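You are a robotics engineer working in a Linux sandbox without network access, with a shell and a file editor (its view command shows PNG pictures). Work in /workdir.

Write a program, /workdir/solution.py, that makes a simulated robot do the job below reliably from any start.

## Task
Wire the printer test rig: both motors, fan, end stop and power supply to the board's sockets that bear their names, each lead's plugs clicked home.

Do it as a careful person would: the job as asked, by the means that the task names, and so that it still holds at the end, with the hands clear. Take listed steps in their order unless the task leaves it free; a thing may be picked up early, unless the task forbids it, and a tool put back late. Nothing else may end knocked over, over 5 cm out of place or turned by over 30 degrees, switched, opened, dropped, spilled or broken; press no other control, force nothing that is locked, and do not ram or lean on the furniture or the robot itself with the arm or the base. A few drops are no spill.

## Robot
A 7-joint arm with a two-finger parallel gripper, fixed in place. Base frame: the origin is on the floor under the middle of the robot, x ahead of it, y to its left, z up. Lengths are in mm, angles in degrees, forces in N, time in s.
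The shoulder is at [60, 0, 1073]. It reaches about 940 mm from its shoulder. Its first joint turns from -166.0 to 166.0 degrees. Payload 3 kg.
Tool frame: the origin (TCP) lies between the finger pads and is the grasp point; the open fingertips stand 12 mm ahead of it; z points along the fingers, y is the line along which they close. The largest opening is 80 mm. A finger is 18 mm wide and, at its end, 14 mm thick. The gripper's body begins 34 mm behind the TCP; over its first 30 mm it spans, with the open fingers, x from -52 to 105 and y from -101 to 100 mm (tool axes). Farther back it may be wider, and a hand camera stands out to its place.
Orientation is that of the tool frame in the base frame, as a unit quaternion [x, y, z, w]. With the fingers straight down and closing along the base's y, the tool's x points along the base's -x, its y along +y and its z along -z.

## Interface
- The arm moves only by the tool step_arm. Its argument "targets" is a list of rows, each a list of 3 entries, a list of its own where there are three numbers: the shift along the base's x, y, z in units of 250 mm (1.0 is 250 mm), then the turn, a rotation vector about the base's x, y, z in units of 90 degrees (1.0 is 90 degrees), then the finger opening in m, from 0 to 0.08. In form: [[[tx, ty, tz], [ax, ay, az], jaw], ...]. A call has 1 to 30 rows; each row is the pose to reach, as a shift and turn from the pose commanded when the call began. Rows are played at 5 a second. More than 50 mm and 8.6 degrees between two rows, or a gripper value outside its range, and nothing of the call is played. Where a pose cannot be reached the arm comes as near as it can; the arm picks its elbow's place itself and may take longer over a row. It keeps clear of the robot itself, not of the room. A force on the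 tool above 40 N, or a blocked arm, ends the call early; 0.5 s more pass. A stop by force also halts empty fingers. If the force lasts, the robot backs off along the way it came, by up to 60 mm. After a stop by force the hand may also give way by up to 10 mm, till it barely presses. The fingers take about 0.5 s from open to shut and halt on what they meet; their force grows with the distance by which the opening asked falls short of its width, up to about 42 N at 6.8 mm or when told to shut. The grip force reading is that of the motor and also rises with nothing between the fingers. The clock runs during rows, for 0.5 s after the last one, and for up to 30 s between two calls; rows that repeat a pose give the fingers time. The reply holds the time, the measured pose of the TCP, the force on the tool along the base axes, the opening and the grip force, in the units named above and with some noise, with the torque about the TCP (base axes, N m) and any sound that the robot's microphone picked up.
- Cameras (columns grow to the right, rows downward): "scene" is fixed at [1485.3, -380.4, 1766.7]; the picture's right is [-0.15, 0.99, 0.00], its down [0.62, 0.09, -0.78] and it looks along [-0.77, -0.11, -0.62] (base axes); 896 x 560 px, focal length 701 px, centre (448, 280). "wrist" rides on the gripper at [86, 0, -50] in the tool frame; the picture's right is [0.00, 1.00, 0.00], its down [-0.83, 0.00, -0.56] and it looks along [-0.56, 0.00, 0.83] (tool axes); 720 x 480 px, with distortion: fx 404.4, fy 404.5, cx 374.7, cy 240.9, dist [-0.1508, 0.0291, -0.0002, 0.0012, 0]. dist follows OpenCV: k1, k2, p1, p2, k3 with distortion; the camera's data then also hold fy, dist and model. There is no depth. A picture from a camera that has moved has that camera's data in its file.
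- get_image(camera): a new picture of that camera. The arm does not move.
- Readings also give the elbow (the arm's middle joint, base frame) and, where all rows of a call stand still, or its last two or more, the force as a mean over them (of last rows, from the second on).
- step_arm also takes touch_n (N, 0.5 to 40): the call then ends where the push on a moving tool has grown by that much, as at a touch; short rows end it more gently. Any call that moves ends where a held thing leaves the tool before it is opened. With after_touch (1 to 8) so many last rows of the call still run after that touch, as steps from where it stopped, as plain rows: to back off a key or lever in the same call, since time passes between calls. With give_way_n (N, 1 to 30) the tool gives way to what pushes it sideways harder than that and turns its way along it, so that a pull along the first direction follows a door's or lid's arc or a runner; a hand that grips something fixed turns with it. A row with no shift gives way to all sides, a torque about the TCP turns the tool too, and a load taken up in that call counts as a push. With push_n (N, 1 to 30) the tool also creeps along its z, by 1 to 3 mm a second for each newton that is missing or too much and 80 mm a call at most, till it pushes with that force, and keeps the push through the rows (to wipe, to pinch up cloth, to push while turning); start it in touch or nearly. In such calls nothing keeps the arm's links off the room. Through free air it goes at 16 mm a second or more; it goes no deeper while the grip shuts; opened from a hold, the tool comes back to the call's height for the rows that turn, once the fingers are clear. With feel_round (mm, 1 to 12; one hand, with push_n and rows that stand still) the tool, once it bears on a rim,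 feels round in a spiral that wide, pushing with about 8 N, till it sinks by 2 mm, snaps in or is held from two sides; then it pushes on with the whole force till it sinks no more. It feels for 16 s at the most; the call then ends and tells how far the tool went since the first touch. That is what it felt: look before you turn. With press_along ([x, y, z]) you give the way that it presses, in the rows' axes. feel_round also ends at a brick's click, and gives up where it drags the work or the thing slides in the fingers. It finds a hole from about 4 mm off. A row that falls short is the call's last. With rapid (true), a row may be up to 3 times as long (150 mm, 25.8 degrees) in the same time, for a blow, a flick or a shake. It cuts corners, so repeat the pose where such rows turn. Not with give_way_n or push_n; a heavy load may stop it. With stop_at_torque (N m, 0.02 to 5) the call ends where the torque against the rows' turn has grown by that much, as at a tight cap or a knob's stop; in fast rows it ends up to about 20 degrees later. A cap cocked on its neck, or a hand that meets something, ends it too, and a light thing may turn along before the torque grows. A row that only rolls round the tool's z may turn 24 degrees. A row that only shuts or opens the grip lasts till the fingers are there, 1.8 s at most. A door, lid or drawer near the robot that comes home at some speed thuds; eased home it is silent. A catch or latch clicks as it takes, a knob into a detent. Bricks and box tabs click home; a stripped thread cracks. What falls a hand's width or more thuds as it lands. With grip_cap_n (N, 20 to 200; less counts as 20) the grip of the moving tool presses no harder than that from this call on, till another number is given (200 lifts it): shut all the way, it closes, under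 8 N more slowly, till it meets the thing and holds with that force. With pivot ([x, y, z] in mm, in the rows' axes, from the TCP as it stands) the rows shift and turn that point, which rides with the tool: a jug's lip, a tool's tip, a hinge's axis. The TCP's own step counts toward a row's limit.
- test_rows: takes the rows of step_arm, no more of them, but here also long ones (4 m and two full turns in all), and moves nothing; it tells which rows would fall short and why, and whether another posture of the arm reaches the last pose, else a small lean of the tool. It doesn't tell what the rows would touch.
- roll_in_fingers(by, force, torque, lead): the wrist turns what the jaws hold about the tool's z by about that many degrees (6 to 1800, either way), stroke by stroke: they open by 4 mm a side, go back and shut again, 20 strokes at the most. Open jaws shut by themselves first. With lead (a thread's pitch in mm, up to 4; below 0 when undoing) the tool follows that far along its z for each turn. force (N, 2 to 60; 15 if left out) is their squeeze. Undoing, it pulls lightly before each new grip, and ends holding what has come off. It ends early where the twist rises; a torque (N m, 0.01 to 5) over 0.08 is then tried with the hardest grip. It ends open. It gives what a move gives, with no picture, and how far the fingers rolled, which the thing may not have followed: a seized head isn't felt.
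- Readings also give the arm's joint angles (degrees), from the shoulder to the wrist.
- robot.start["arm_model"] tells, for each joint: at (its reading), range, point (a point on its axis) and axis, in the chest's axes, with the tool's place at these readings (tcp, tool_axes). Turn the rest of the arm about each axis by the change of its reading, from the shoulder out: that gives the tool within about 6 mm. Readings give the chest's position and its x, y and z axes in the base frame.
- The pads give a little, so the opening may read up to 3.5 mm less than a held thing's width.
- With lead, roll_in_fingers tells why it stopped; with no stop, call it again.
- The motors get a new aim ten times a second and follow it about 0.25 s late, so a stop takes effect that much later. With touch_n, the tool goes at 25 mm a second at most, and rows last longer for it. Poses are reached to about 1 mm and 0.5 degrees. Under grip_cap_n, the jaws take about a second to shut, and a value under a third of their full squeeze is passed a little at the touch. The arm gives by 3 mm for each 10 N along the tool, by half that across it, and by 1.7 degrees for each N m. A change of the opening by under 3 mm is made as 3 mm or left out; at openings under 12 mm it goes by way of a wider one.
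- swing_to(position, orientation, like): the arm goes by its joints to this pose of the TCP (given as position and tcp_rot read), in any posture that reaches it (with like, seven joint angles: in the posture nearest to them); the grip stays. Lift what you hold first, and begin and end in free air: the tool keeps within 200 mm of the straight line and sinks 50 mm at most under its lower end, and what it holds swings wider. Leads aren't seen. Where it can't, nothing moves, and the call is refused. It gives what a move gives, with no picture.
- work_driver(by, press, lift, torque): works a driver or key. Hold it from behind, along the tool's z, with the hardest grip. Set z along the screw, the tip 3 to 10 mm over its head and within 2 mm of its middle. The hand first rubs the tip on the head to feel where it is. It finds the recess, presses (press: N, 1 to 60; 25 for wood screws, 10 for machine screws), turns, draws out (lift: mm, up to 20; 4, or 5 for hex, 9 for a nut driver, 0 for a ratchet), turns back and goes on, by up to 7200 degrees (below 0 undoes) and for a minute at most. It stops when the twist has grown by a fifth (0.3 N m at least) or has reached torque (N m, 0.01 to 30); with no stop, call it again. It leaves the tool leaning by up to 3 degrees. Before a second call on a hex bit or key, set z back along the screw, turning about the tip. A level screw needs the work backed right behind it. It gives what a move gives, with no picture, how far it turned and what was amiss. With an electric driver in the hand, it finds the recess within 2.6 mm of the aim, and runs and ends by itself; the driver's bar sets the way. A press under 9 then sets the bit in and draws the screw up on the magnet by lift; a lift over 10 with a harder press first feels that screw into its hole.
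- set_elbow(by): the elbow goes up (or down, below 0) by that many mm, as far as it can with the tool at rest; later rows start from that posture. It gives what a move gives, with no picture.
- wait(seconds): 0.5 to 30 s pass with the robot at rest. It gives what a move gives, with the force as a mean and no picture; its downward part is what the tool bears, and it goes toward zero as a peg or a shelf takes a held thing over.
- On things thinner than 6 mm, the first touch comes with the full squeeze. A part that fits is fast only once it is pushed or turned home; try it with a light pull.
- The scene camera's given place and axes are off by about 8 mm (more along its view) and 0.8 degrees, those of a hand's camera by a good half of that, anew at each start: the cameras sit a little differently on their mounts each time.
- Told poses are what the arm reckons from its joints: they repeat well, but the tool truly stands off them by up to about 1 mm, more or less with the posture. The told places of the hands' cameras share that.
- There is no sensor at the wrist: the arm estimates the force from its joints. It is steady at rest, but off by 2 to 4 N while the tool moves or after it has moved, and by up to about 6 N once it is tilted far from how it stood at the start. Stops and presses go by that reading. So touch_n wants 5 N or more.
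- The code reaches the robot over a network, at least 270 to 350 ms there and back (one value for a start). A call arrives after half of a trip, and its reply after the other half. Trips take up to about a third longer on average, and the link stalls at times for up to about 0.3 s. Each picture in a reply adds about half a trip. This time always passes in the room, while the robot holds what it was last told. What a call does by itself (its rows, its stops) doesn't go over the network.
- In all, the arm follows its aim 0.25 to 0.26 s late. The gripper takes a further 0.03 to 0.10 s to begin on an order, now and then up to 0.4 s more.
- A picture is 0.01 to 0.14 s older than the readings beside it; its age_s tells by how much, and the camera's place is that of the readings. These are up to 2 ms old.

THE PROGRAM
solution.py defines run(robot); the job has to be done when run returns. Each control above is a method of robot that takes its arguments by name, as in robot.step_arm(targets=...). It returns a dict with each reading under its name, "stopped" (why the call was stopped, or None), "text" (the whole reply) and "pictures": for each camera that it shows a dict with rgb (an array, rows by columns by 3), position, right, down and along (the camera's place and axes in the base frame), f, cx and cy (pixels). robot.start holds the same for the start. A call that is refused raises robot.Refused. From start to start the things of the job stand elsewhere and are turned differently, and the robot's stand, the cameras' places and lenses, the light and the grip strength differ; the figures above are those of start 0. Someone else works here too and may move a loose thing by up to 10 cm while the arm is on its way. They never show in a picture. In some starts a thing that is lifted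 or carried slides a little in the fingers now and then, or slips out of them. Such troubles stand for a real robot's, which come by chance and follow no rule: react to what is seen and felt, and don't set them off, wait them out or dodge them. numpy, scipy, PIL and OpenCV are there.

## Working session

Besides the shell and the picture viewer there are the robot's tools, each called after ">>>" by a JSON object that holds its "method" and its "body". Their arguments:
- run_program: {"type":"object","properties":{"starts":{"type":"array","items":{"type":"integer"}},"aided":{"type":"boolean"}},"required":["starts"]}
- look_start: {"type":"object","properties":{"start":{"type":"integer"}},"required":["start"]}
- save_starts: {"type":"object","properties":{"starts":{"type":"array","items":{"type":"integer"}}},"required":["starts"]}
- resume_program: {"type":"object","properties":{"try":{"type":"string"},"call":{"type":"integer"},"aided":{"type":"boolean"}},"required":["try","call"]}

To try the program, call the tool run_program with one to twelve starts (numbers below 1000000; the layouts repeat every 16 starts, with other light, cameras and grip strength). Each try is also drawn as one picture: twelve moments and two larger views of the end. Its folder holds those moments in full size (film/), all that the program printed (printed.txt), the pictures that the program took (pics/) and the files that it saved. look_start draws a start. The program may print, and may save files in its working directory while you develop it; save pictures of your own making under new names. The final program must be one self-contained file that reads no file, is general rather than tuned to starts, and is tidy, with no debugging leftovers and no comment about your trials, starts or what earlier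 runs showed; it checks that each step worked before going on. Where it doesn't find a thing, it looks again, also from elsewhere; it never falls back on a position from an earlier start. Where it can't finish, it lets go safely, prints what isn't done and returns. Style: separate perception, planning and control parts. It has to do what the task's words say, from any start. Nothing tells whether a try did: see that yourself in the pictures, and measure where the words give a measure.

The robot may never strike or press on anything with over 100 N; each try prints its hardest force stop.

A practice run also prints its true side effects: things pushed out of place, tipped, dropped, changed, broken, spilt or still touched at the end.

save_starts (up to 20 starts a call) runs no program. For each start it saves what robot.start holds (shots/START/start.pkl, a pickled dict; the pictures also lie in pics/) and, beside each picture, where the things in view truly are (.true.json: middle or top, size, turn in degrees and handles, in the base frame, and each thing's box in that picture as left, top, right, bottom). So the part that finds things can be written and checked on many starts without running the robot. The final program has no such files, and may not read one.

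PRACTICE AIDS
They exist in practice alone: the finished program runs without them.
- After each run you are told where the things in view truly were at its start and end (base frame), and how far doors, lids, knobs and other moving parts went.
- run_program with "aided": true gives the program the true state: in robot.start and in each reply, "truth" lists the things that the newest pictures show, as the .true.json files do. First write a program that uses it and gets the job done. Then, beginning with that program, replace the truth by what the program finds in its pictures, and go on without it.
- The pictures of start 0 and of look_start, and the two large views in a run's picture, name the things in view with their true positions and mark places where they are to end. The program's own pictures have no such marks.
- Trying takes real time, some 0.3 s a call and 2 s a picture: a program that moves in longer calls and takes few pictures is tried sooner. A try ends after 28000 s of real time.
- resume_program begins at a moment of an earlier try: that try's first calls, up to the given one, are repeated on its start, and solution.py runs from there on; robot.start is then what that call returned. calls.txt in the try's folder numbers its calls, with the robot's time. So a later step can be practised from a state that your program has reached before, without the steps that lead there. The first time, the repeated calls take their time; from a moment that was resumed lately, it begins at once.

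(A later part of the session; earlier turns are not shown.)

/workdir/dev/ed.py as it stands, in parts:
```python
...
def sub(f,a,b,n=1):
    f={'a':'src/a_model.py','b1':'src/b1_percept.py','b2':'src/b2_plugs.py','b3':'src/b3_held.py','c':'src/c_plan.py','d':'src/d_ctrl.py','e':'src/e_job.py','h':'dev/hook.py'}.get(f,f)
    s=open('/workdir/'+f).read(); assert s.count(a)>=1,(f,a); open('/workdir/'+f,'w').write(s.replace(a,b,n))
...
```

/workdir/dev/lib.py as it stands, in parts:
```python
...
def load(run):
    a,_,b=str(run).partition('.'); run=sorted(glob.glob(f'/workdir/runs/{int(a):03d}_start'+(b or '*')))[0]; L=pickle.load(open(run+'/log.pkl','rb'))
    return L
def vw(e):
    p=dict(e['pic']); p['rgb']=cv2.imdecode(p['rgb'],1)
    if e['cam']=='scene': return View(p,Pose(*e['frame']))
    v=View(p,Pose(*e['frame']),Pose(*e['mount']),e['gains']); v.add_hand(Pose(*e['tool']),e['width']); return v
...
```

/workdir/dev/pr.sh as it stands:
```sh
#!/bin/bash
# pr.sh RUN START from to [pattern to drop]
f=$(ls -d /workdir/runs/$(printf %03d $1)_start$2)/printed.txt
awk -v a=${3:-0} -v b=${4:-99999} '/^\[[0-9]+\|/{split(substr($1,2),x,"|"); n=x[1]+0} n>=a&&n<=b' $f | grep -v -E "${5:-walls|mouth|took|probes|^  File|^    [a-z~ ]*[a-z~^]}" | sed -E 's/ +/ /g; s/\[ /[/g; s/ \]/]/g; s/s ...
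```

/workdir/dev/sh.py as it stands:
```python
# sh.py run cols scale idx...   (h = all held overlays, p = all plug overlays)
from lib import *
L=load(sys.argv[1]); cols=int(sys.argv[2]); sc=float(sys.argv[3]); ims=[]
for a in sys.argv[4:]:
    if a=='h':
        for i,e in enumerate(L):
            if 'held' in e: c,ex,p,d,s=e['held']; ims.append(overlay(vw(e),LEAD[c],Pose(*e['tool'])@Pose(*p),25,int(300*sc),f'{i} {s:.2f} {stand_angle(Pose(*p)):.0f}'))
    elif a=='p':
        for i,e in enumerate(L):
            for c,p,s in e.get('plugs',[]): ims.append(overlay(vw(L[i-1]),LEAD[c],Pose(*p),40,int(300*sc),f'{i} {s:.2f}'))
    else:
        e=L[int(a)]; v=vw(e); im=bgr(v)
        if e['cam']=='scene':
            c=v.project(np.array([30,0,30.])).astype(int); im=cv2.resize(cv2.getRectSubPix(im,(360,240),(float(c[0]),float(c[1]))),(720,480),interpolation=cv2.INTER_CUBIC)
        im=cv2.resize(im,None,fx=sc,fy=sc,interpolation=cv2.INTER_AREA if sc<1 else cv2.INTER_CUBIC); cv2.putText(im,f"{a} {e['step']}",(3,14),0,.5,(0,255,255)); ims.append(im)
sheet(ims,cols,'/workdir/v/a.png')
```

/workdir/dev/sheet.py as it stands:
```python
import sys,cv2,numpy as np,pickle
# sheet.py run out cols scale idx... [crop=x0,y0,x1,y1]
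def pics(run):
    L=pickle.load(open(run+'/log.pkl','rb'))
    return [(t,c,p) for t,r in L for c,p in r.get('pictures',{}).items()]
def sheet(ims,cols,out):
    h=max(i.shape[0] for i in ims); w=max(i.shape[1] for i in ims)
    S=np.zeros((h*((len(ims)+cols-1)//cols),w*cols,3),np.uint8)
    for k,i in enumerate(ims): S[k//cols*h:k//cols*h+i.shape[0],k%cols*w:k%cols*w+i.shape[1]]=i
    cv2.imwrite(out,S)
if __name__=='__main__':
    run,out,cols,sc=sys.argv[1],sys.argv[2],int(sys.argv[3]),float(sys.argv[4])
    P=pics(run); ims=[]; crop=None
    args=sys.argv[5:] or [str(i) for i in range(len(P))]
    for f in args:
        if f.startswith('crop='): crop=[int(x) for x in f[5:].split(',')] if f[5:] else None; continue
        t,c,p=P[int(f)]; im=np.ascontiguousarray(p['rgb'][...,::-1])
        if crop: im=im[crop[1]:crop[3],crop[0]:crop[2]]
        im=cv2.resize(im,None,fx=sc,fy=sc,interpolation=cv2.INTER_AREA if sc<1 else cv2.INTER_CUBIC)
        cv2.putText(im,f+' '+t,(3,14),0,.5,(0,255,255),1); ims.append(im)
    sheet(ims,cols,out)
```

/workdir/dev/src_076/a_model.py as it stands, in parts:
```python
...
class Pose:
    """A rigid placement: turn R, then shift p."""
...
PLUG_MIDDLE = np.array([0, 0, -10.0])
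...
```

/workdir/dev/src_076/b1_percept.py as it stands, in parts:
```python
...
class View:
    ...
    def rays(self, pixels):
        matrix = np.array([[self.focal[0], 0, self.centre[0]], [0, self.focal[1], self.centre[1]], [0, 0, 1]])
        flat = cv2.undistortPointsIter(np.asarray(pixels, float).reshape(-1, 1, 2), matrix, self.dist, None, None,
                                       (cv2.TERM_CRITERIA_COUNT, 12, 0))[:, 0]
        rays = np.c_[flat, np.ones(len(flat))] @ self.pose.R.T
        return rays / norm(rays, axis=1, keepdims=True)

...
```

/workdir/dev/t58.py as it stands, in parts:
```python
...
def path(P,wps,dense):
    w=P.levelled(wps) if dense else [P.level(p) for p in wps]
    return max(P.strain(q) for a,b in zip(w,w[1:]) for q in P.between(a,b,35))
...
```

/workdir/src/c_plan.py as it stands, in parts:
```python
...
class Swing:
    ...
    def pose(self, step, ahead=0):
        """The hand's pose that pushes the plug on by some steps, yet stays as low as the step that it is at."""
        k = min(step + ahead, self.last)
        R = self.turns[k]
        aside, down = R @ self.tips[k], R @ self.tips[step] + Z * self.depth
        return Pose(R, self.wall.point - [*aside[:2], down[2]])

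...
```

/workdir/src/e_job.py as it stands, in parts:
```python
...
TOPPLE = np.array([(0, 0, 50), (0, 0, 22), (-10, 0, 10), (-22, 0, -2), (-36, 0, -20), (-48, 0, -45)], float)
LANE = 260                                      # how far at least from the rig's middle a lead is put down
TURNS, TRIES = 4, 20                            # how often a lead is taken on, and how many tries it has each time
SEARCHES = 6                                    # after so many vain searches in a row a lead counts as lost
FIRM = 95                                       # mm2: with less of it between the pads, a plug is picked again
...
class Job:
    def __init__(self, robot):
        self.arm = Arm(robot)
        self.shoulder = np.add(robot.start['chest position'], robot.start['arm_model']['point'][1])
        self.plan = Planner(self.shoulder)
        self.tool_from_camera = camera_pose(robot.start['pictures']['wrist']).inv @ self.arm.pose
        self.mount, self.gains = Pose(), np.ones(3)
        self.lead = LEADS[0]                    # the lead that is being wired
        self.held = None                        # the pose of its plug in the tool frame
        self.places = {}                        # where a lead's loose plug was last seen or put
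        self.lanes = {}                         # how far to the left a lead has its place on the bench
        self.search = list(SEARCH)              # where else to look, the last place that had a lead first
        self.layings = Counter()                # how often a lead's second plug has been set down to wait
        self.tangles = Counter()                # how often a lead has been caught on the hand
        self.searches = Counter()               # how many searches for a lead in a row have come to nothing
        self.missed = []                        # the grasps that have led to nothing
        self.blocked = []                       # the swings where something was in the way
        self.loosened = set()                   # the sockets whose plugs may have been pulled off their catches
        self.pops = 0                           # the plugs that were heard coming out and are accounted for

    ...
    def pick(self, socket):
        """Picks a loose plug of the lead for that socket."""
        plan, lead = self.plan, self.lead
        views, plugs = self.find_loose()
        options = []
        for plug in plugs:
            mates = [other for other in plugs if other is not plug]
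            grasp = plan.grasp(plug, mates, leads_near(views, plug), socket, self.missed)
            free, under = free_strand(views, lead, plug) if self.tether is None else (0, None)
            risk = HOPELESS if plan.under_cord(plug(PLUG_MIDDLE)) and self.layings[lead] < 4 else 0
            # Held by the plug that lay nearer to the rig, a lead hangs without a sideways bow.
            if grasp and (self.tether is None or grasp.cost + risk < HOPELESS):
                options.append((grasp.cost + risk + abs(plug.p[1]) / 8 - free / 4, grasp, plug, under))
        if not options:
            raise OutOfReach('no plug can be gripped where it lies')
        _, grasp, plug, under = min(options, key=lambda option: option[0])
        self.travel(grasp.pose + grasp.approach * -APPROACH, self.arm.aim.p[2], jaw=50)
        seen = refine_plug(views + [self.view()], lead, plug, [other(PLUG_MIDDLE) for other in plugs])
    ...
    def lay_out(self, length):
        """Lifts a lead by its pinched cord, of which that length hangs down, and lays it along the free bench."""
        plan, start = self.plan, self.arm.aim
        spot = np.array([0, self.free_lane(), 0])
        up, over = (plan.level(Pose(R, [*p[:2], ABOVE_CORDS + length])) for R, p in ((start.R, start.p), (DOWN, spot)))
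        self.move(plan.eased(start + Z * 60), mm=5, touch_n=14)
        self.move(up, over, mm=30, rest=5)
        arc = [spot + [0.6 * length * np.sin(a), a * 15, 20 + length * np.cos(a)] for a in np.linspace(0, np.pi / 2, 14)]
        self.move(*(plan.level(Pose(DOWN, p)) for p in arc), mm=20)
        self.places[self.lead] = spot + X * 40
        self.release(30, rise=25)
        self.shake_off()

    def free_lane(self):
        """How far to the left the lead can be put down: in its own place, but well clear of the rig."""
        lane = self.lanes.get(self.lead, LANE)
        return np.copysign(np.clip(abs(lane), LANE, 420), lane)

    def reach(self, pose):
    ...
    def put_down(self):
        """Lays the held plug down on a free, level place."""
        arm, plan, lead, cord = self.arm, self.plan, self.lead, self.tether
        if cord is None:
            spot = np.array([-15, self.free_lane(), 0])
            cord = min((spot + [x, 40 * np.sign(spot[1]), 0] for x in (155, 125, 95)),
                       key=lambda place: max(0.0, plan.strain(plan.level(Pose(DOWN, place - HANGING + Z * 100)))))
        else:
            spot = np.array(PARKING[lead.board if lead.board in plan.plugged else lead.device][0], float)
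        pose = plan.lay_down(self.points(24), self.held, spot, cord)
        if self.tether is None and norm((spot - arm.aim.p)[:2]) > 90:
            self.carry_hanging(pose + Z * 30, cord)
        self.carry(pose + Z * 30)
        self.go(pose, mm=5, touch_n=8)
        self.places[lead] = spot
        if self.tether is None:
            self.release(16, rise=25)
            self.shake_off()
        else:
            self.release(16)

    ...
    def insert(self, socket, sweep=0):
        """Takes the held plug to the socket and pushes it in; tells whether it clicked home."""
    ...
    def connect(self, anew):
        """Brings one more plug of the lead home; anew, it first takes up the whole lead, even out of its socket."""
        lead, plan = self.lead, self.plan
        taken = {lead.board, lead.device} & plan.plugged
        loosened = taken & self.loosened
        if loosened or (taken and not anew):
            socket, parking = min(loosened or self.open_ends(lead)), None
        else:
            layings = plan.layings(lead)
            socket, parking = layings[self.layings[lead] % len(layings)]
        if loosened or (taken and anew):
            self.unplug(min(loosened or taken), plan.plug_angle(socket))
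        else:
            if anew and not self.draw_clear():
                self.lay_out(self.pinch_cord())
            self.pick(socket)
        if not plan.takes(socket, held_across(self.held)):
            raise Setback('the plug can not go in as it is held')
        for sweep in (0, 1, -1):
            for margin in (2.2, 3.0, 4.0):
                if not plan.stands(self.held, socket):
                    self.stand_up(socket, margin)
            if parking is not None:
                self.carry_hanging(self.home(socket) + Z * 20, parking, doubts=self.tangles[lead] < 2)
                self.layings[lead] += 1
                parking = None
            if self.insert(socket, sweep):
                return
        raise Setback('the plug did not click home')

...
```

```bash
cd /workdir; dev/pr.sh 76 431 490 530 zzz; sed -n '/^50[5-9] /p;/^51[0-9] /p' runs/076_start431/calls.log | cut -c1-330; dev/pr.sh 76 440 880 930; sed -n '/^91[5-9] /p;/^92[0-5] /p' runs/076_start440/calls.log | cut -c1-400
```

```text
[491|978] unplug red FAN
 took w 15.4 f 26.0 off [0.1 -0.1 -0.5]
 [497] [60.8 -103.3 66.] F [-0.4 1.2 0.8] w 15.4 25.9 pop
 #97 held [-0.5 7.] 14 sc 0.62 w 15 exp [-1.1 7.5] 13 true [-2.7 6.9] [15, 11]
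 #98 hanging [-42.3 -30.3 0.]
[501|1010] insert red board FAN
 #99 held [-3. 8.4] 16 sc 0.76 w 15 exp [-0.5 7.] 14 true [-4.1 8.3] [14, 14]
 mouth [0.1 -0.2 0.]
 probes [6.8, 6.8, 5.6] -> [-2. 0.] hand [-0.3 16.1 0.1]
 [516] [-4.1 0.3 44.4] F [-2.6 0.5 1.9] w 15.4 26.2 STOP5 the force on the tool pas
 push 5.5/7 4.3/9 3.5/12 3.5/13 3.1/15 3.1/16 1.5/12 1.5/12 1.6/2 1.5/5 True grip 26.0
[521|1044] pick red FAN
 #102 plug [43. 108.5 46.9] dir 29 dip 5 roll 7 sc 0.92 err [-0.3 -0.2 -0.8] 2
 grasp [178.8 -0. 0.] [40.4 107.1 54.] open 38 w 16.0 cost 8.3 others 152
 took w 15.4 f 25.5 off [0.9 0.4 -0.3]
 #104 held [2.5 5.4] 90 sc 0.66 w 15 exp [1.7 6.7] 85 true [2.4 6.] [89, 91]
505 insert red board FAN 1017.1 9  [-4.1  1.9 49.2] [-0.3 16.4  0.6] F [-0.2  6.3 10.7] 15.4 25.7 [-37.   9.  35. 138. -13.  18.   9.] | 
506 insert red board FAN 1019.3 7  [-2.6  1.2 49.2] [-0.4 16.3  0.5] F [-3.1  5.8 11. ] 15.4 26.1 [-36.  10.  35. 138. -13.  18.   9.] | 
507 insert red board FAN 1021.8 8  [-6.5 -0.2 48. ] [-0.5 16.2  0.3] F [-1.9  0.2  6.9] 15.4 26.0 [-36.   9.  34. 139. -13.  18.   9.] | 
508 insert red board FAN 1023.9 6  [-6.6 -0.3 47.9] [-0.4 16.2  0.4] F [-2.2  2.3  7.2] 15.4 25.8 [-36.   9.  34. 139. -13.  18.   9.] | 
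509 insert red board FAN 1025.6 4  [-6.5 -0.3 46.7] [-0.5 16.1  0.4] F [-4.8  0.3  9.5] 15.4 26.1 [-36.   9.  34. 139. -13.  18.  10.] | 
510 insert red board FAN 1027.3 4  [-6.6 -0.3 45.9] [-0.5 16.2  0.3] F [-6.   0.2 12.1] 15.4 25.7 [-36.   9.  34. 139. -14.  18.  10.] | 
511 insert red board FAN 1028.8 3  [-6.7 -0.4 45.9] [-0.4 16.3  0.4] F [-5.   2.  13.1] 15.4 26.1 [-36.   9.  34. 139. -14.  18.  10.] | 
512 insert red board FAN 1030.2 3  [-6.6 -0.3 45.5] [-0.4 16.2  0.2] F [-6.9  0.1 14.7] 15.4 26.1 [-36.  10.  34. 139. -14.  18.  10.] | 
513 insert red board FAN 1032.1 4  [-5.  -0.2 45.8] [-0.4 12.5  0. ] F [-5.  -0.4 15.8] 15.4 26.1 [-36.  10.  34. 136. -13.  24.   9.] | 
514 insert red board FAN 1034.0 5  [-8.  -0.2 43.4] [-0.4 20.6  0.1] F [-0.4  0.4 12.1] 15.4 26.7 [-34.   9.  31. 141. -18.  11.  14.] | 
515 insert red board FAN 1035.4 3  [-8.  -0.2 43.4] [-0.4 20.6 -0.1] F [-0.5  0.3 12.1] 15.4 25.6 [-34.   9.  31. 141. -18.  11.  14.] | 
516 insert red board FAN 1037.2 6  [-4.1  0.3 44.4] [-0.1 10.4  0.1] F [-2.6  0.5  1.9] 15.4 26.2 [-35.  11.  34. 135. -13.  26.   8.] | heard: snap stops so far: 1, the hardest at 40 N stopped in row 5: the force on the tool passed its limit at 40 N (the readings are from after the stop); the commanded pose is now the measured 
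517 insert red board FAN 1038.8 3  [-4.1  0.3 44.3] [-0.1 10.7  0. ] F [-1.6  0.5  4.7] 15.4 26.0 [-35.  11.  34. 135. -13.  26.   9.] | stops so far: 1, the hardest at 40 N
518 insert red board FAN 1040.0 1  [-4.1  0.3 44.3] [-0.1 10.6  0.1] F [-0.7  0.4  2.2] 15.4 25.9 [-35.  11.  34. 135. -13.  26.   8.] | stops so far: 1, the hardest at 40 N
519 insert red board FAN 1041.4 2  [-3.5  0.6 43.4] [-0.1 10.6  0.1] F [-0.7  0.1 -0.1] 19.4 0.0 [-35.  11.  34. 134. -13.  26.   9.] | stops so far: 1, the hardest at 40 N
[885|1718] stand_up yellow POWER SUPPLY
 wall ([56.0, 164.0, 41.0], 24, 6.0, 4)
 swing 1/6/11/32 4/6/11/32
 #175 held [-2.4 9.2] 23 sc 0.64@23 0.65@25 w 15 exp [-0.9 6.7] 15 true [-2.9 8.] [21, 21]
[892|1733] insert yellow POWER SUPPLY
 #176 held [-2. 9.1] 24 sc 0.68 w 15 exp [-2.4 9.2] 23 true [-3.1 8.4] [22, 24]
 push 5.2/10 5.1/13 4.5/17 4.7/11 4.1/17 4.0/6 2.9/20 3.7/17 2.3/8 2.1/18 3.7/17 1.8/18 1.8/18 0.5/14 0.2/21 1.4/21 -1.9/11 -2.0/1
 #177 held [-4.9 6.2] 57 sc 0.80 w 15 exp [-2. 9.1] 24 true [-2.4 2.7] [-29, 53]
[920|1790] stand_up yellow POWER SUPPLY
 wall None
 wall None
power lead: the plug can not be stood up as it is held
[921|1793] put_down yellow 
 [923] [20.5 112.3 194.3] F [0.8 -1. -0.4] w 15.4 32.4 SHORT 
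power lead: while putting it down, a pose is out of reach
 [924] [19.9 112.2 67.8] F [-0. -1. 1.3] w 15.4 31.5 STOP14 the force on the tool cha
[928|1812] pick yellow POWER SUPPLY
 posture [-120. 28. 133. 116. -20. 85. 18.] -> [0. -17. 0. 117. -0. 81. 1.]
 #180 plug [-15.6 94.8 16.5] dir -174 dip -3 roll 89 sc 0.81 err [2.5 -1.3 -1.2] 24
 grasp [15.8 -0. -24.] [-14.6 102.2 32.8] open 26 w 11.0 cost 43.7 others 131
power lead: no plug can be gripped where it lies
915 insert yellow POWER SUPPLY 1782.0 4  [ 18.7 133.2  68.1] [ 0.3 19.3  0.1] F [ 7.1 -0.2 21.1] 15.4 32.3 [-100.   -6.  105.  144.   14.   15.   -7.] | 
916 insert yellow POWER SUPPLY 1783.8 5  [ 15.4 133.   68.3] [ 0.1 29.7  0.3] F [13.4 -0.9 21.3] 15.4 32.0 [-112.   -4.  120.  150.   25.   -2.  -16.] | 
917 insert yellow POWER SUPPLY 1786.2 7  [ 21.1 132.9  66.3] [ 0.  12.4  0.1] F [ 9.9 -2.4 10.9] 15.4 32.1 [-104.   -9.  108.  140.   18.   26.  -10.] | 
918 insert yellow POWER SUPPLY 1787.8 4  [ 21.2 133.   66.2] [ 0.  12.3  0.2] F [ 7.5 -2.3 17.6] 15.4 32.6 [-104.   -9.  108.  140.   18.   26.  -10.] | 
919 insert yellow POWER SUPPLY 1789.8 6  [ 21.1 133.9  86.6] [ 0.  11.7  0.2] F [ 1.5 -0.7 -1.2] 15.4 31.6 [-94.  -4.  97. 139.   6.  29.  -1.] | 
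921 None 1792.7 2  [ 20.9 132.7 101.4] [ 0.  11.8  0.2] F [ 1.4 -1.1 -0.4] 15.4 32.1 [-98.   7. 100. 138. -14.  32.  13.] | 
922 put_down yellow  1793.8 1  [ 21.  133.5 125.7] [ 0.2 11.8  0.1] F [ 0.3 -0.7 -0.2] 15.4 32.1 [-104.   12.  107.  136.  -20.   37.   17.] | 
923 put_down yellow  1798.9 30  [ 20.5 112.3 194.3] [-105.9  -14.6   34.9] F [ 0.8 -1.  -0.4] 15.4 32.4 [-162.   15.  162.  150.  -10.    8.  118.] | out of reach, approached as far as the arm can: row 21 (row 21: joint 1, 3, 7 at its end (1 is at the shoulder); short by 2.0 mm and 4.0 degrees)
924 None 1805.4 18 8 [ 19.9 112.2  67.8] [-105.7   -7.5   23.9] F [-0.  -1.   1.3] 15.4 31.5 [-129.   -2.  131.  148.   10.    6.  101.] | stopped in row 14: the force on the tool changed by as much as was asked; the commanded pose now lies on the row's line, as far along as the tool got
925 None 1806.4 1  [ 19.9 112.2  67.8] [-105.7   -7.7   23.9] F [ 0.2 -1.7  0.7] 15.4 32.7 [-129.   -2.  131.  148.   10.    6.  101.] | 
```

```bash
cd /workdir; dev/pr.sh 76 431 225 490 | cut -c1-150
```

```text
[232|437] stand_up red board FAN
 wall ([56.0, 164.0, 41.0], 42, 6.0, 20)
 swing 2/4/7/27 2/7/13/26 3/9/16/26 5/10/18/26 10/6/11/26 13/5/9/26 16/4/9/26 20/3/8/26
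 #49 held [-3.8 9.9] 21 sc 0.79@21 0.30@91 w 15 exp [-2.6 9.3] 11 true [-4.3 9.] [20, 18]
 #50 hanging [-6.9 31. 0.]
[247|473] insert red board FAN
 [249] [-6.8 -0.2 63.] F [0.7 -0. 1.4] w 0.0 20.7 STOP1 the held thing left the t
fan lead: the plug is not in the hand
[253|481] pick red FAN
 #53 plug [83.4 133.5 48.2] dir 101 dip 4 roll 4 sc 0.91 err [-0.4 0. -0.5] 9
 grasp [-79. -0. 0.] [84. 130.6 54.7] open 29 w 16.0 cost 1.6 others 140
 #55 held [4.1 6.4] 78 sc 0.74 w 15 exp [3.1 6.8] 83 true [4.1 6.2] [78, 102]
[266|508] stand_up red FAN
 wall ([56.0, 164.0, 41.0], 42, 6.0, 15)
 swing 1/5/9/26 2/7/14/26 4/8/15/26 7/7/13/26 11/5/10/25 15/4/7/26
 #56 held [-1.6 8.8] 29 sc 0.85@29 0.85@29 w 15 exp [-0.7 7.9] 19 true [-1.8 8.] [27, 25]
 #57 hanging [-3.9 19.4 0.]
[281|547] insert red FAN
 #58 held [-0.5 8.2] 29 sc 0.60 w 15 exp [-1.6 8.8] 29 true [-2.7 9.] [31, 27]
 push 5.1/6 5.1/10 3.7/12 3.3/13 3.3/14 -0.3/9 -0.3/9 True grip 26.2
[298|575] pick red board FAN
 posture [-78. -15. 58. 106. 13. 82. -22.] -> [-14. -7. 2. 106. 0. 81. -12.]
 #61 plug [16.4 -270.8 7.4] dir -43 dip 0 roll 22 sc 0.91 err [-1.6 1.6 -0.2] 178
 grasp [136.9 -0. 8.] [15.1 -267.8 17.1] open 33 w 16.0 cost 12.8 others 1522
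 [310] [15.5 -267.4 21.] F [-0.8 0.6 1.2] w 32.8 0.0 STOP6 the force on the tool cha
 #63 held [5.3 15.8] 91 sc 0.62 w 15 exp [2.9 15.1] 89 true [6.7 15.4] [89, 91]
 [314] [15.3 -267.8 21.9] F [-2.1 1.2 1.5] w 14.8 26.5 STOP7 the force on the tool cha
fan lead: the plug has slid in the fingers
[322|623] pick red board FAN
 #66 plug [16.3 -272.2 5.6] dir -45 dip -1 roll 6 sc 0.91 err [-1.7 1.2 -1.] 177
 grasp [104.5 -0. 0.] [14.2 -270. 13.] open 38 w 16.0 cost 8.2 others 1444
fan lead: the fingers did not close squarely on the plug
[337|652] pick red board FAN
 #70 plug [13.9 -272.9 6.1] dir -48 dip -1 roll 8 sc 0.91 err [-1.1 0.5 -0.5] 177
 grasp [122.3 -0. 0.] [11.9 -270.7 13.] open 32 w 16.0 cost 10.8 others 1541
 [347] [12.1 -270.4 23.3] F [-1. 0.8 -0.8] w 32.5 0.1 STOP5 the force on the tool cha
fan lead: something is in the way of the fingers
[351|683] unplug red FAN
 [356] [59.8 -104. 66.6] F [0.1 0.1 -2.7] w 15.4 26.0 pop
 #72 held [-1.7 8.7] 25 sc 0.67 w 15 exp [-1.7 8.3] 14 true [-2.4 7.4] [16, 12]
[357|698] stand_up red board FAN
 wall ([63.0, -94.0, 24.0], 24, 6.0, 4)
 swing 2/3/6/26 2/5/8/26 3/6/10/26 4/6/11/26
 #73 held [-2.3 8.] 9 sc 0.74@9 0.75@8 w 15 exp [-3.2 8.8] 11 true [-2.6 7.8] [25, 9]
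 #74 hanging [-38.6 -23.5 0.]
[368|729] insert red board FAN
 #75 held [-1.9 7.8] 9 sc 0.76 w 15 exp [-2.3 8.] 9 true [-2.9 7.5] [10, 8]
 push 5.9/7 5.0/10 4.2/11 3.8/13 3.2/14 0.3/13 0.3/9 True grip 26.0
[385|758] pick red FAN
 #78 plug [22.5 86. 21.1] dir 24 dip 14 roll 33 sc 0.88 err [-0.9 0.3 0.4] 11
 grasp None
fan lead: no plug can be gripped where it lies
[395|784] unplug red board FAN
 [400] [-4.6 -0.3 66.9] F [0.8 0.9 -1.1] w 15.4 25.7 pop
 #79 held [-1.8 8.9] 25 sc 0.70 w 15 exp [-1.4 8.7] 22 true [-3.4 9.] [25, 17]
 #80 hanging [-39.2 4.6 0.]
[404|812] insert red FAN
 #81 held [-1.1 8.9] 29 sc 0.51 w 15 exp [-1.8 8.9] 25 true [-2.8 9.5] [27, 25]
 push 5.5/6 4.6/10 3.9/11 3.4/12 2.8/14 2.6/13 -0.4/9 -0.4/9 True grip 25.8
[422|842] pick red board FAN
 #84 plug [25.8 -242.7 5.8] dir -22 dip 3 roll 2 sc 0.80 err [-1.3 0.5 -0.8] 170
 grasp [157.5 -0. 0.] [23. -241.6 13.] open 29 w 16.0 cost 6.8 others 512
 [432] [22.8 -242. 15.9] F [-0.6 0.3 3.2] w 29.0 0.0 STOP7 the force on the tool cha
 #86 held [10.7 9.6] 84 sc 0.53 w 15 exp [2.9 9.6] 86 true [12.6 8.7] [96, 84]
 [436] [22.4 -241.6 15.9] F [-0.1 -0.2 1.3] w 15.4 26.0 STOP7 the force on the tool cha
fan lead: the plug has slid in the fingers
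[444|887] pick red board FAN
 #89 plug [32.4 -242.4 5.7] dir -18 dip 1 roll 0 sc 0.88 err [-1.7 0.9 -0.9] 176
 grasp [172.4 8. 0.] [30.7 -241.6 14.1] open 31 w 16.0 cost 8.7 others 371
 #91 held [8. 9.1] 100 sc 0.85 w 15 exp [2.4 10.4] 96 true [7.9 9.4] [98, 98]
 [459] [30.4 -241.8 16.9] F [-1.4 0.8 2.1] w 15.1 25.8 STOP6 the force on the tool cha
fan lead: the plug has slid in the fingers
[467|930] pick red board FAN
 #94 plug [34.7 -243.3 5.9] dir -6 dip -3 roll 3 sc 0.89 err [-2.4 -0.2 0.3] 177
 grasp [173.9 -10. 0.] [30.2 -242.8 14.3] open 29 w 16.0 cost 9.3 others 299
 #96 held [11.6 10.2] 94 sc 0.60 w 15 exp [2.7 11.4] 81 true [13.4 9.4] [65, 95]
 [483] [30.5 -242.9 17.1] F [-0.4 -0.1 2.6] w 15.1 26.0 STOP6 the force on the tool cha
fan lead: the plug has slid in the fingers
```

```bash
cd /workdir/dev; python3 sh.py 076.431 4 0.5 60 62 63 69 77 83 85 86 90 91 95 96
```

```text
(no output)
```

View /workdir/v/a.png

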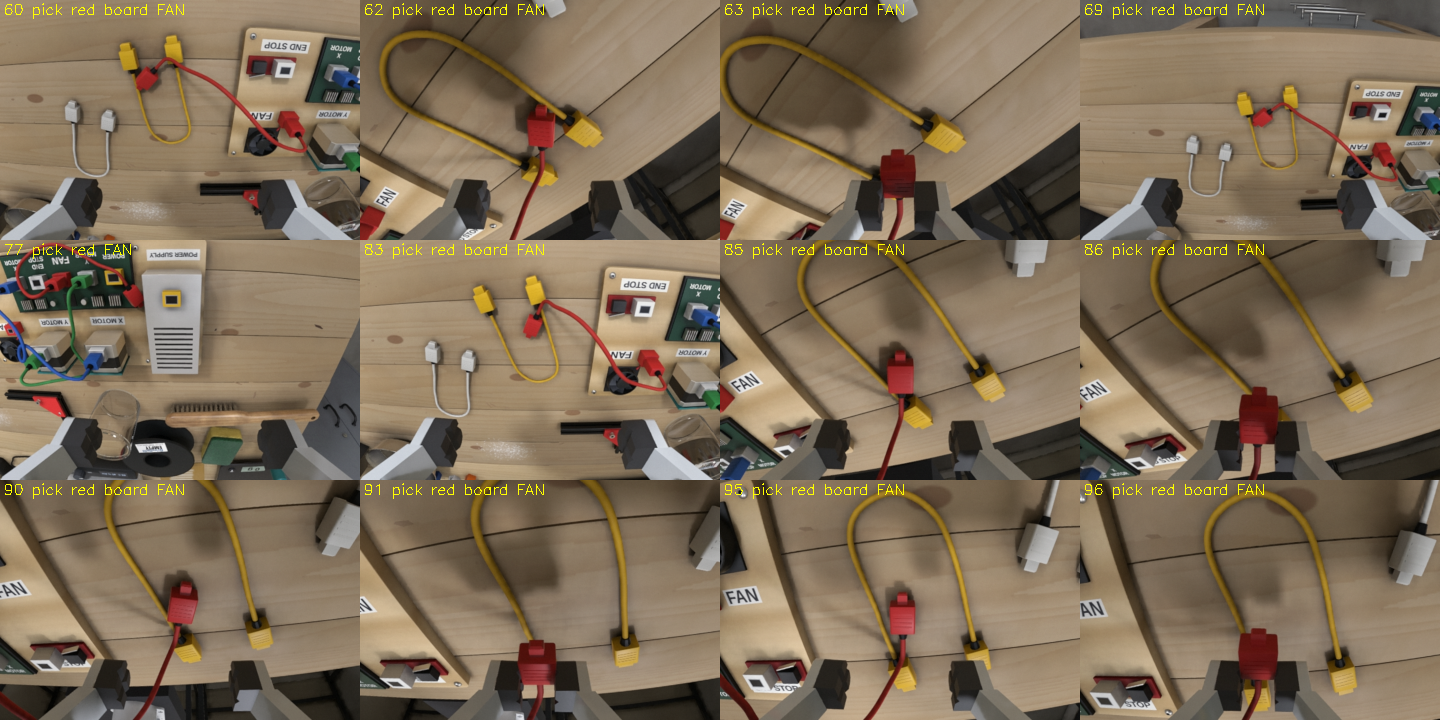

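```bash
cd /workdir; dev/pr.sh 76 432 280 700 'walls|mouth|took|swing|wall|grasp' | cut -c1-150
```

```text
[283|536] stand_up red FAN
 #59 held [-10. 9.1] 6 sc 0.58@6 0.49@109 w 10 exp [-6.4 9.7] 19 true [-11.5 10.] [26, 24]
[296|558] insert red FAN
 #60 held [-10.8 9.9] -13 sc 0.62 w 10 exp [-10. 9.1] 6 true [-11.9 11.1] [6, 6]
 probes [6.8, 7.1, 7.0, 5.8] -> [-0. 4.] hand [90.1 -12.9 0.2]
 push 6.0/5 5.3/8 5.1/12 5.0/15 5.2/16 5.6/17 4.9/17 4.9/18 5.0/20 4.9/21 False grip 25.1
 #61 held [-12.3 13.] -39 sc 0.69 w 10 exp [-10.8 9.9] -13 true [-11.9 9.5] [-1, -1]
[315|592] insert red FAN
 #62 held [-11.7 12.6] -39 sc 0.54 w 10 exp [-12.3 13.] -39 true [-12.4 9.7] [-34, -43]
 probes [3.1] -> None hand [-89.8 -39. 0.2]
 #63 held [-11. 11.] -30 sc 0.60 w 10 exp [-11.7 12.6] -39 true [-12.2 9.1] [-34, -44]
[324|616] insert red FAN
 #64 held [-11.7 11.] -27 sc 0.57 w 10 exp [-11. 11.] -30 true [-12.8 9.5] [-28, -33]
 probes [4.6, 4.9, 4.1] -> [-0. 2.] hand [-89.8 -27.1 0.2]
 push 4.1/1 3.9/8 3.8/11 3.1/13 2.8/13 1.7/13 1.7/13 2.2/16 1.1/15 1.1/16 1.7/16 1.0/17 1.0/19 0.4/18 0.4/18 1.0/20 -0.9/19 False 
 #65 held [-10.8 10.9] -26 sc 0.57 w 10 exp [-11.7 11.] -27 true [-9.4 9.1] [-33, -45]
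fan lead: the plug did not click home
[351|666] put_down red 
[358|683] pick red FAN
 #68 plug [65.7 152.7 48.7] dir 51 dip -22 roll 2 sc 0.76 err [-1.4 -0.6 -1.3] 137
 #70 held [7.1 12.1] 79 sc 0.86 w 15 exp [2. 9.1] 100 true [9. 12.2] [81, 79]
fan lead: the plug has slid in the fingers
[381|729] pick red FAN
 #73 plug [67.5 155.1 48.7] dir 76 dip -5 roll 19 sc 0.72 err [-2.2 -1.2 -0.5] 175
 #75 held [8. 13.2] 69 sc 0.46 w 15 exp [3.1 12.] 74 true [8.9 14.1] [71, 69]
fan lead: the plug has slid in the fingers
[404|777] unplug red board FAN
 [409] [-3.6 -0.3 67.1] F [-0.4 -0.6 -0.4] w 15.3 25.0 pop
 #76 held [-0.5 8.6] 27 sc 0.40@27 0.50@18 0.47@38 0.46@48 w 15 exp [-0.7 8.5] 21 true [-2.2 8.9] [18, 24]
 #77 hanging None
fan lead: its other plug does not hang free
[413|804] put_down red 
 #78 hanging None
[428|833] pick red FAN
 #82 plug [-20.9 243.1 13.9] dir 121 dip 39 roll 63 sc 0.93 err [-1.4 -0.8 0.4] 88
 #82 plug [77.2 336.6 8.6] dir 110 dip -29 roll 10 sc 0.74 err [-2.9 -2.1 0.5] 133
 #84 held [-7.4 11.3] 68 sc 0.63 w 10 exp [1.8 10.9] 27 true [-6.7 11.2] [69, 68]
[443|868] stand_up red FAN
fan lead: the plug can not be stood up as it is held
[444|870] put_down red 
[456|891] pick red FAN
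 #88 plug [-36. 320.4 8.5] dir 118 dip -23 roll 1 sc 0.82 err [-0.7 -1.5 -0.5] 139
 #88 plug [-37.6 275.7 12.9] dir -155 dip 43 roll 1 sc 0.71 err [0.4 1. 0.3] 96
 #90 held [4.3 10.1] 29 sc 0.85 w 15 exp [1.7 9.3] 27 true [4.1 10.1] [112, 28]
 #91 hanging None
fan lead: its other plug does not hang free
[473|933] put_down red 
 #92 hanging None
[488|963] pick red FAN
 #96 plug [-15.8 274. 11.7] dir -118 dip 33 roll 86 sc 0.93 err [0.2 1.1 -0.8] 75
 #96 plug [60.7 283.9 7.6] dir 77 dip -1 roll 78 sc 0.74 err [-2.1 -1.7 -0.7] 179
 #98 held [3.4 8.1] 51 sc 0.66 w 10 exp [2.6 8.3] 54 true [3.4 8.2] [3, -3]
[502|994] stand_up red FAN
 #99 hanging [25. 20.6 0.]
 #100 held [0.7 8.] 21 sc 0.60@21 0.60@30 w 10 exp [0.1 8.8] 19 true [-0.6 8.1] [25, 25]
 #101 hanging [-9.1 20.9 0.]
[519|1036] insert red FAN
 #102 held [-0.4 9.2] 20 sc 0.54 w 10 exp [0.7 8.] 21 true [-0.6 8.8] [21, 21]
 probes [5.5, 6.5, 6.2] -> [0. 0.] hand [90. 19.7 0.2]
 push 5.4/5 4.9/9 3.9/11 3.6/13 3.5/13 2.2/12 2.1/13 1.0/14 0.9/14 1.8/16 1.8/16 True grip 24.8
[540|1069] pick red board FAN
 #105 plug [74.5 -192.5 8.] dir -56 dip 7 roll 10 sc 0.76 err [-1.1 1.4 -0.2] 171
fan lead: the fingers did not close squarely on the plug
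[555|1101] pick red board FAN
 #109 none; truth [array([76.4, -193.1, 8.2]), array([65. , -104.5, 36.7])]
 #112 none; truth [array([76.4, -193.1, 8.2]), array([65. , -104.5, 36.7])]
 #115 plug [69.5 -183.3 13.6] dir 116 dip 0 roll 40 sc 0.67 err [-6.8 9.8 5.4] 23
fan lead: the fingers did not close squarely on the plug
[582|1157] pick red board FAN
 #119 none; truth [array([80.6, -194.5, 8.2]), array([65. , -104.5, 36.7])]
 #122 none; truth [array([80.6, -194.5, 8.2]), array([65. , -104.5, 36.7])]
 #125 none; truth [array([80.6, -194.5, 8.2]), array([65. , -104.5, 36.7])]
 #128 none; truth [array([80.6, -194.5, 8.2]), array([65. , -104.5, 36.7])]
fan lead: no loose plug was found
[610|1219] unplug red FAN
 [615] [59.4 -105. 66.3] F [-1.2 0.2 -0.9] w 15.6 24.5 pop
 #129 held [-0.6 4.6] 19 sc 0.56 w 16 exp [-1.8 8.1] 17 true [-3.5 6.3] [15, 19]
 #130 hanging None
[619|1244] insert red board FAN
 #131 held [-1.5 5.2] 18 sc 0.70 w 16 exp [-0.6 4.6] 19 true [-4. 6.3] [17, 21]
 probes [6.2, 6.9, 5.9] -> [-1. 0.] hand [-0.1 18.2 0.1]
 push 5.9/6 5.3/9 4.1/11 3.7/13 3.6/14 3.5/13 3.5/15 0.0/9 -0.1/10 True grip 24.8
[638|1275] pick red FAN
 #134 plug [58.3 45.1 26.1] dir -103 dip -40 roll 71 sc 0.67 err [-3.8 -1.4 3.5] 89
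fan lead: no plug can be gripped where it lies
[648|1294] unplug red board FAN
 [653] [-3.9 -0.6 66.9] F [-1.7 0.4 -1.7] w 15.3 25.1 pop
 #135 held [3.1 6.3] 17 sc 0.60 w 15 exp [-0.8 8.7] 21 true [-1.9 8.5] [19, 23]
 #136 hanging None
[657|1320] insert red FAN
 #137 held [1.6 7.4] 21 sc 0.59 w 15 exp [3.1 6.3] 17 true [-0.5 8.8] [14, 20]
 probes [7.2, 7.4, 6.3] -> [-2. 0.] hand [-0.2 20.6 0.3]
 push 6.1/7 4.9/10 4.5/11 3.9/13 3.5/15 3.9/14 3.8/15 0.6/9 0.5/10 True grip 24.6
[676|1350] pick red board FAN
 #140 plug [80.5 -178.3 11.7] dir -138 dip 28 roll 25 sc 0.75 err [-0.6 0.7 -0.9] 14
 #142 held [6.4 5.8] 59 sc 0.71 w 15 exp [2. 7.5] 60 true [5.5 6.2] [59, -43]
[689|1377] stand_up red board FAN
 #143 held [2.9 6.1] 17 sc 0.63@17 0.63@17 w 15 exp [2.5 7.2] 15 true [2.2 7.1] [25, 17]
```

```bash
cd /workdir/dev; ./pr.sh 76 432 215 283 'walls|mouth|took|zzz' | cut -c1-150; python3 sh.py 076.432 4 0.5 55 57 58 59 67 69 77 81 91 104 108 133
```

```text
[229|429] stand_up red board FAN
 wall ([56.0, 164.0, 41.0], 42, 6.0, 20)
 swing 2/4/8/25 3/6/11/25 5/7/13/24 9/5/10/25 12/4/8/25 15/3/7/25 18/3/6/25 20/2/6/25
 #50 held [-6.9 13.2] 10 sc 0.69@10 0.53@103 w 10 exp [-4.6 10.4] 3 true [-6. 12.3] [9, 9]
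[241|449] stand_up red board FAN
 wall ([56.0, 164.0, 41.0], 13, 6.0, 2)
 swing 1/3/7/26 2/3/7/25
 #51 held [-7.8 12.7] 1 sc 0.81@1 0.81@1 w 10 exp [-8. 12.8] 3 true [-7.2 11.9] [9, 9]
 #52 hanging [34.3 40. 0.]
[252|478] insert red board FAN
 #53 held [-7.1 12.4] 0 sc 0.73 w 10 exp [-7.8 12.7] 1 true [-7.4 12.6] [1, 1]
 probes [6.0, 7.0, 5.5] -> [-0. -1.] hand [90. -0. 0.2]
 push 5.7/5 5.2/10 4.0/10 3.1/14 3.1/14 -0.3/8 -0.3/11 True grip 25.0
[270|511] pick red FAN
 #56 plug [20.8 197.5 11.8] dir -125 dip -37 roll 90 sc 0.86 err [-0.9 -0.2 -0.8] 111
 grasp [54.6 -30. 0.] [24.4 202.7 16.7] open 23 w 11.0 cost 8.0 others 45
 #58 held [1.2 10.5] 85 sc 0.76 w 10 exp [2.5 6.1] 98 true [-1. 11.] [-28, -32]
[283|536] stand_up red FAN
 wall ([63.0, -94.0, 24.0], 42, 5.3, 17)
 swing 1/5/8/25 2/7/11/25 2/10/15/25 2/12/19/25 4/13/19/25 10/9/13/25 14/6/11/25 17/1/3/25
 #59 held [-10. 9.1] 6 sc 0.58@6 0.49@109 w 10 exp [-6.4 9.7] 19 true [-11.5 10.] [26, 24]
```

View /workdir/v/a.png

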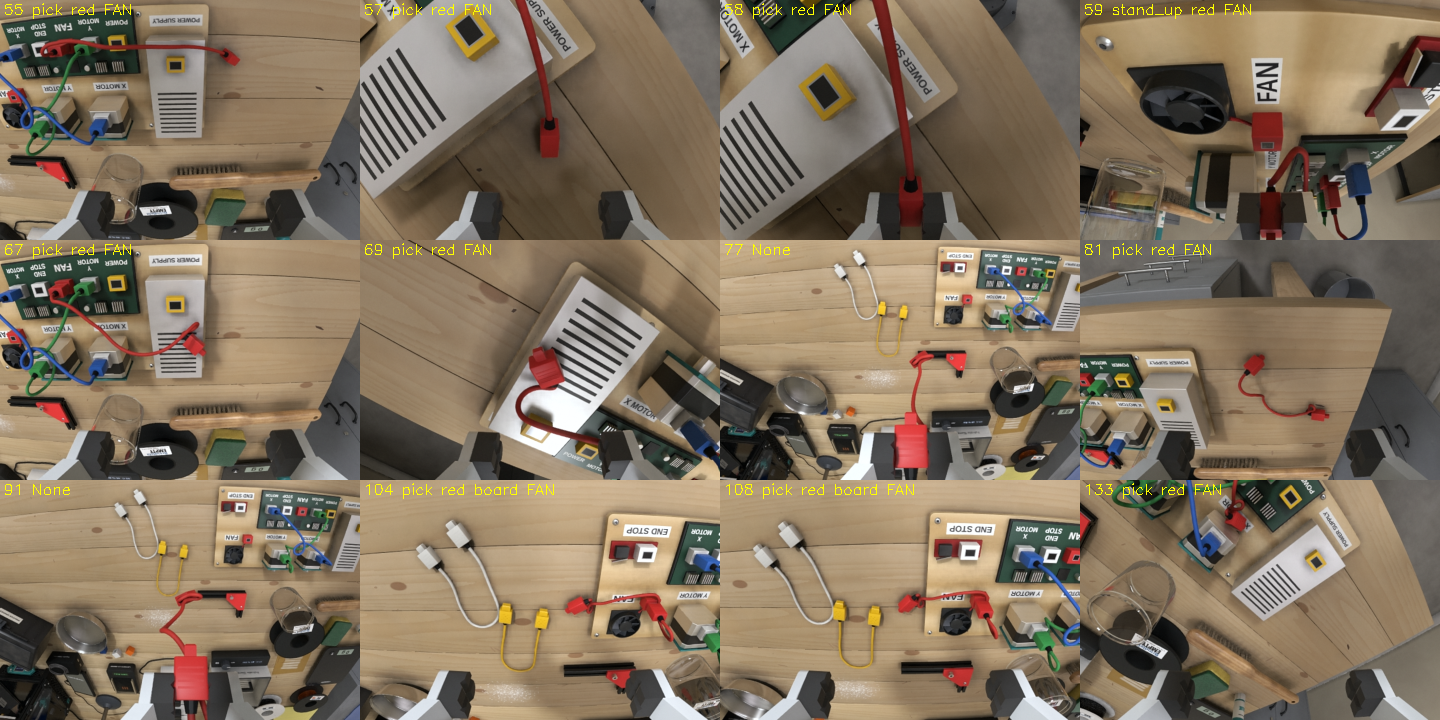

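```bash
cd /workdir/dev; cat > t76.py <<'EOF'
from lib import *
import re
L=load('076.432'); v=vw(L[81])
for px in ((620,142),(598,250),(560,400),(400,116),(200,120)):
    r=v.rays([px])[0]; print(px,(v.pose.p-r*v.pose.p[2]/r[2]).round())
seen=set()
for f in sorted(glob.glob('/workdir/runs/07[16]*/log.pkl')):
    L=pickle.load(open(f,'rb')); s=int(f.split('start')[1].split('/')[0])
    P={}
    for e in L:
        for c,p,sc in e.get('plugs',[]):
            P.setdefault(c,[])
            if len(P[c])<2: P[c].append(Pose(*p)(PLUG_MIDDLE)[:2].round().astype(int).tolist())
    if s%16 not in seen: print(s%16,*[f"{c[0]}{P[c]}" for c in ('green','red','yellow','white','blue')])
    seen.add(s%16)
EOF
python3 t76.py
```

```text
(620, 142) [-87. 403.   0.]
(598, 250) [ -9. 412.   0.]
(560, 400) [167. 435.   0.]
(400, 116) [-99. 273.   0.]
(200, 120) [-99. 164.   0.]
8 g[[102, 343], [130, 304]] r[[130, -156], [15, 227]] y[[4, -260], [1, -212]] w[[-47, -310], [-37, -357]] b[[2, -458], [9, -410]]
9 g[[79, 287], [71, 334]] r[[-12, 221], [8, 265]] y[[-23, -273], [-36, -227]] w[[63, -334], [56, -287]] b[[96, -392], [87, -439]]
10 g[[66, 336], [48, 291]] r[[-24, 273], [-9, 250]] y[[106, -260], [136, 305]] w[[0, -350], [21, -308]] b[[82, -469], [65, -424]]
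11 g[[74, 313], [92, 358]] r[[9, 269], [16, 222]] y[[-2, -252], [-4, -204]] w[[5, -312], [26, -355]] b[[71, -452], [82, -406]]
12 g[[-45, 373], [-40, 325]] r[[32, 225], [55, 268]] y[[-22, -201], [-30, -248]] w[[109, -304], [116, -352]] b[[111, -394], [122, -441]]
13 g[[59, 365], [75, 320]] r[[92, 248], [91, 203]] y[[-51, -285], [-48, -237]] w[[-9, -353], [-32, -395]] b[[52, -390], [29, -432]]
14 g[[-8, 306], [-2, 353]] r[[31, 262], [30, 214]] y[[-31, -248], [-37, -296]] w[[97, -347], [101, -300]] b[[13, -472], [-15, -434]]
15 g[[54, 296], [42, 342]] r[[-38, 235], [-13, 276]] y[[-3, -288], [-10, -241]] w[[77, -328], [63, -374]] b[[-2, -495], [14, -450]]
0 g[[-41, 318], [-15, 358]] r[[19, 194], [18, 237]] y[[100, -239], [90, -286]] w[[-16, -323], [7, -365]] b[[-9, -483], [3, -437]]
1 g[[106, 337], [91, 291]] r[[22, 241], [26, 289]] y[[-22, -250], [-43, -294]] w[[62, -332], [57, -284]] b[[-43, -410], [-23, -454]]
2 g[[14, 300], [33, 344]] r[[90, 234], [106, 285]] y[[68, -288], [74, -236]] w[[28, -330], [40, -376]] b[[41, -416], [53, -462]]
3 g[[95, 302], [96, 350]] r[[-16, 279], [-11, 231]] y[[10, -261], [13, -213]] w[[75, -328], [65, -281]] b[[-46, -428], [-45, -476]]
4 g[[26, 311], [48, 354]] r[[35, 260], [24, 214]] y[[-31, -253], [-27, -301]] w[[60, -356], [39, -313]] b[[57, -410], [41, -455]]
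5 g[[0, 360], [-2, 312]] r[[-29, 227], [-24, 275]] y[[-17, -272], [-42, -231]] w[[68, -327], [93, -286]] b[[132, -455], [110, -419]]
6 g[[-44, 377], [-44, 329]] r[[118, 220], [115, 268]] y[[121, -222], [101, -265]] w[[-9, -322], [-2, -370]] b[[65, -383], [82, -428]]
7 g[[90, 323], [111, 366]] r[[-33, 258], [-29, 306]] y[[61, -236], [70, -283]] w[[-16, -349], [-30, -395]] b[[7, -492], [1, -454]]
```

```bash
cd /workdir; cat > /tmp/p.py <<'EOF'
import sys; sys.path.insert(0,'/workdir/dev')
from ed import *
sub('e','''LANE = 260                                      # how far at least from the rig's middle a lead is put down
''','''LANE = 260                                      # how far at least from the rig's middle a lead is put down
SAFE_BENCH = (-460, 352)                        # from where to where along y that may be: the bench ends on the left
''')
sub('e','''        return np.copysign(np.clip(abs(lane), LANE, 420), lane)
''','''        return np.clip(np.copysign(max(abs(lane), LANE), lane), *SAFE_BENCH)
''')
sub('e','''            cord = min((spot + [x, 40 * np.sign(spot[1]), 0] for x in (155, 125, 95)),
''','''            beside = np.clip(spot[1] + 40 * np.sign(spot[1]), *SAFE_BENCH)
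            cord = min((np.array([x, beside, 0]) for x in (140, 110, 80)),
''')
sub('e','''        arc = [spot + [0.6 * length * np.sin(a), a * 15, 20 + length * np.cos(a)] for a in np.linspace(0, np.pi / 2, 14)]
''','''        inward = -15 * np.sign(spot[1])
        arc = [spot + [0.6 * length * np.sin(a), a * inward, 20 + length * np.cos(a)] for a in np.linspace(0, np.pi / 2, 14)]
''')
sub('e',"# how often a lead's second plug has been set down to wait","# how often a lead has been taken out to be laid another way")
sub('e','self.layings[lead] < 4','self.layings[lead] < 3')
sub('e','''            layings = plan.layings(lead)
''','''            self.layings[lead] += len(taken)
            layings = plan.layings(lead)
''')
sub('e','''                self.layings[lead] += 1
                parking = None
''','''                parking = None
''')
EOF
python3 /tmp/p.py; grep -n "layings" src/e_job.py; awk 'length>128' src/*.py; dev/mk.sh
```

```text
44:        self.layings = Counter()                # how often a lead has been taken out to be laid another way
230:            risk = HOPELESS if plan.under_cord(plug(PLUG_MIDDLE)) and self.layings[lead] < 3 else 0
558:            self.layings[lead] += len(taken)
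559:            layings = plan.layings(lead)
560:            socket, parking = layings[self.layings[lead] % len(layings)]
2187 solution.py
```

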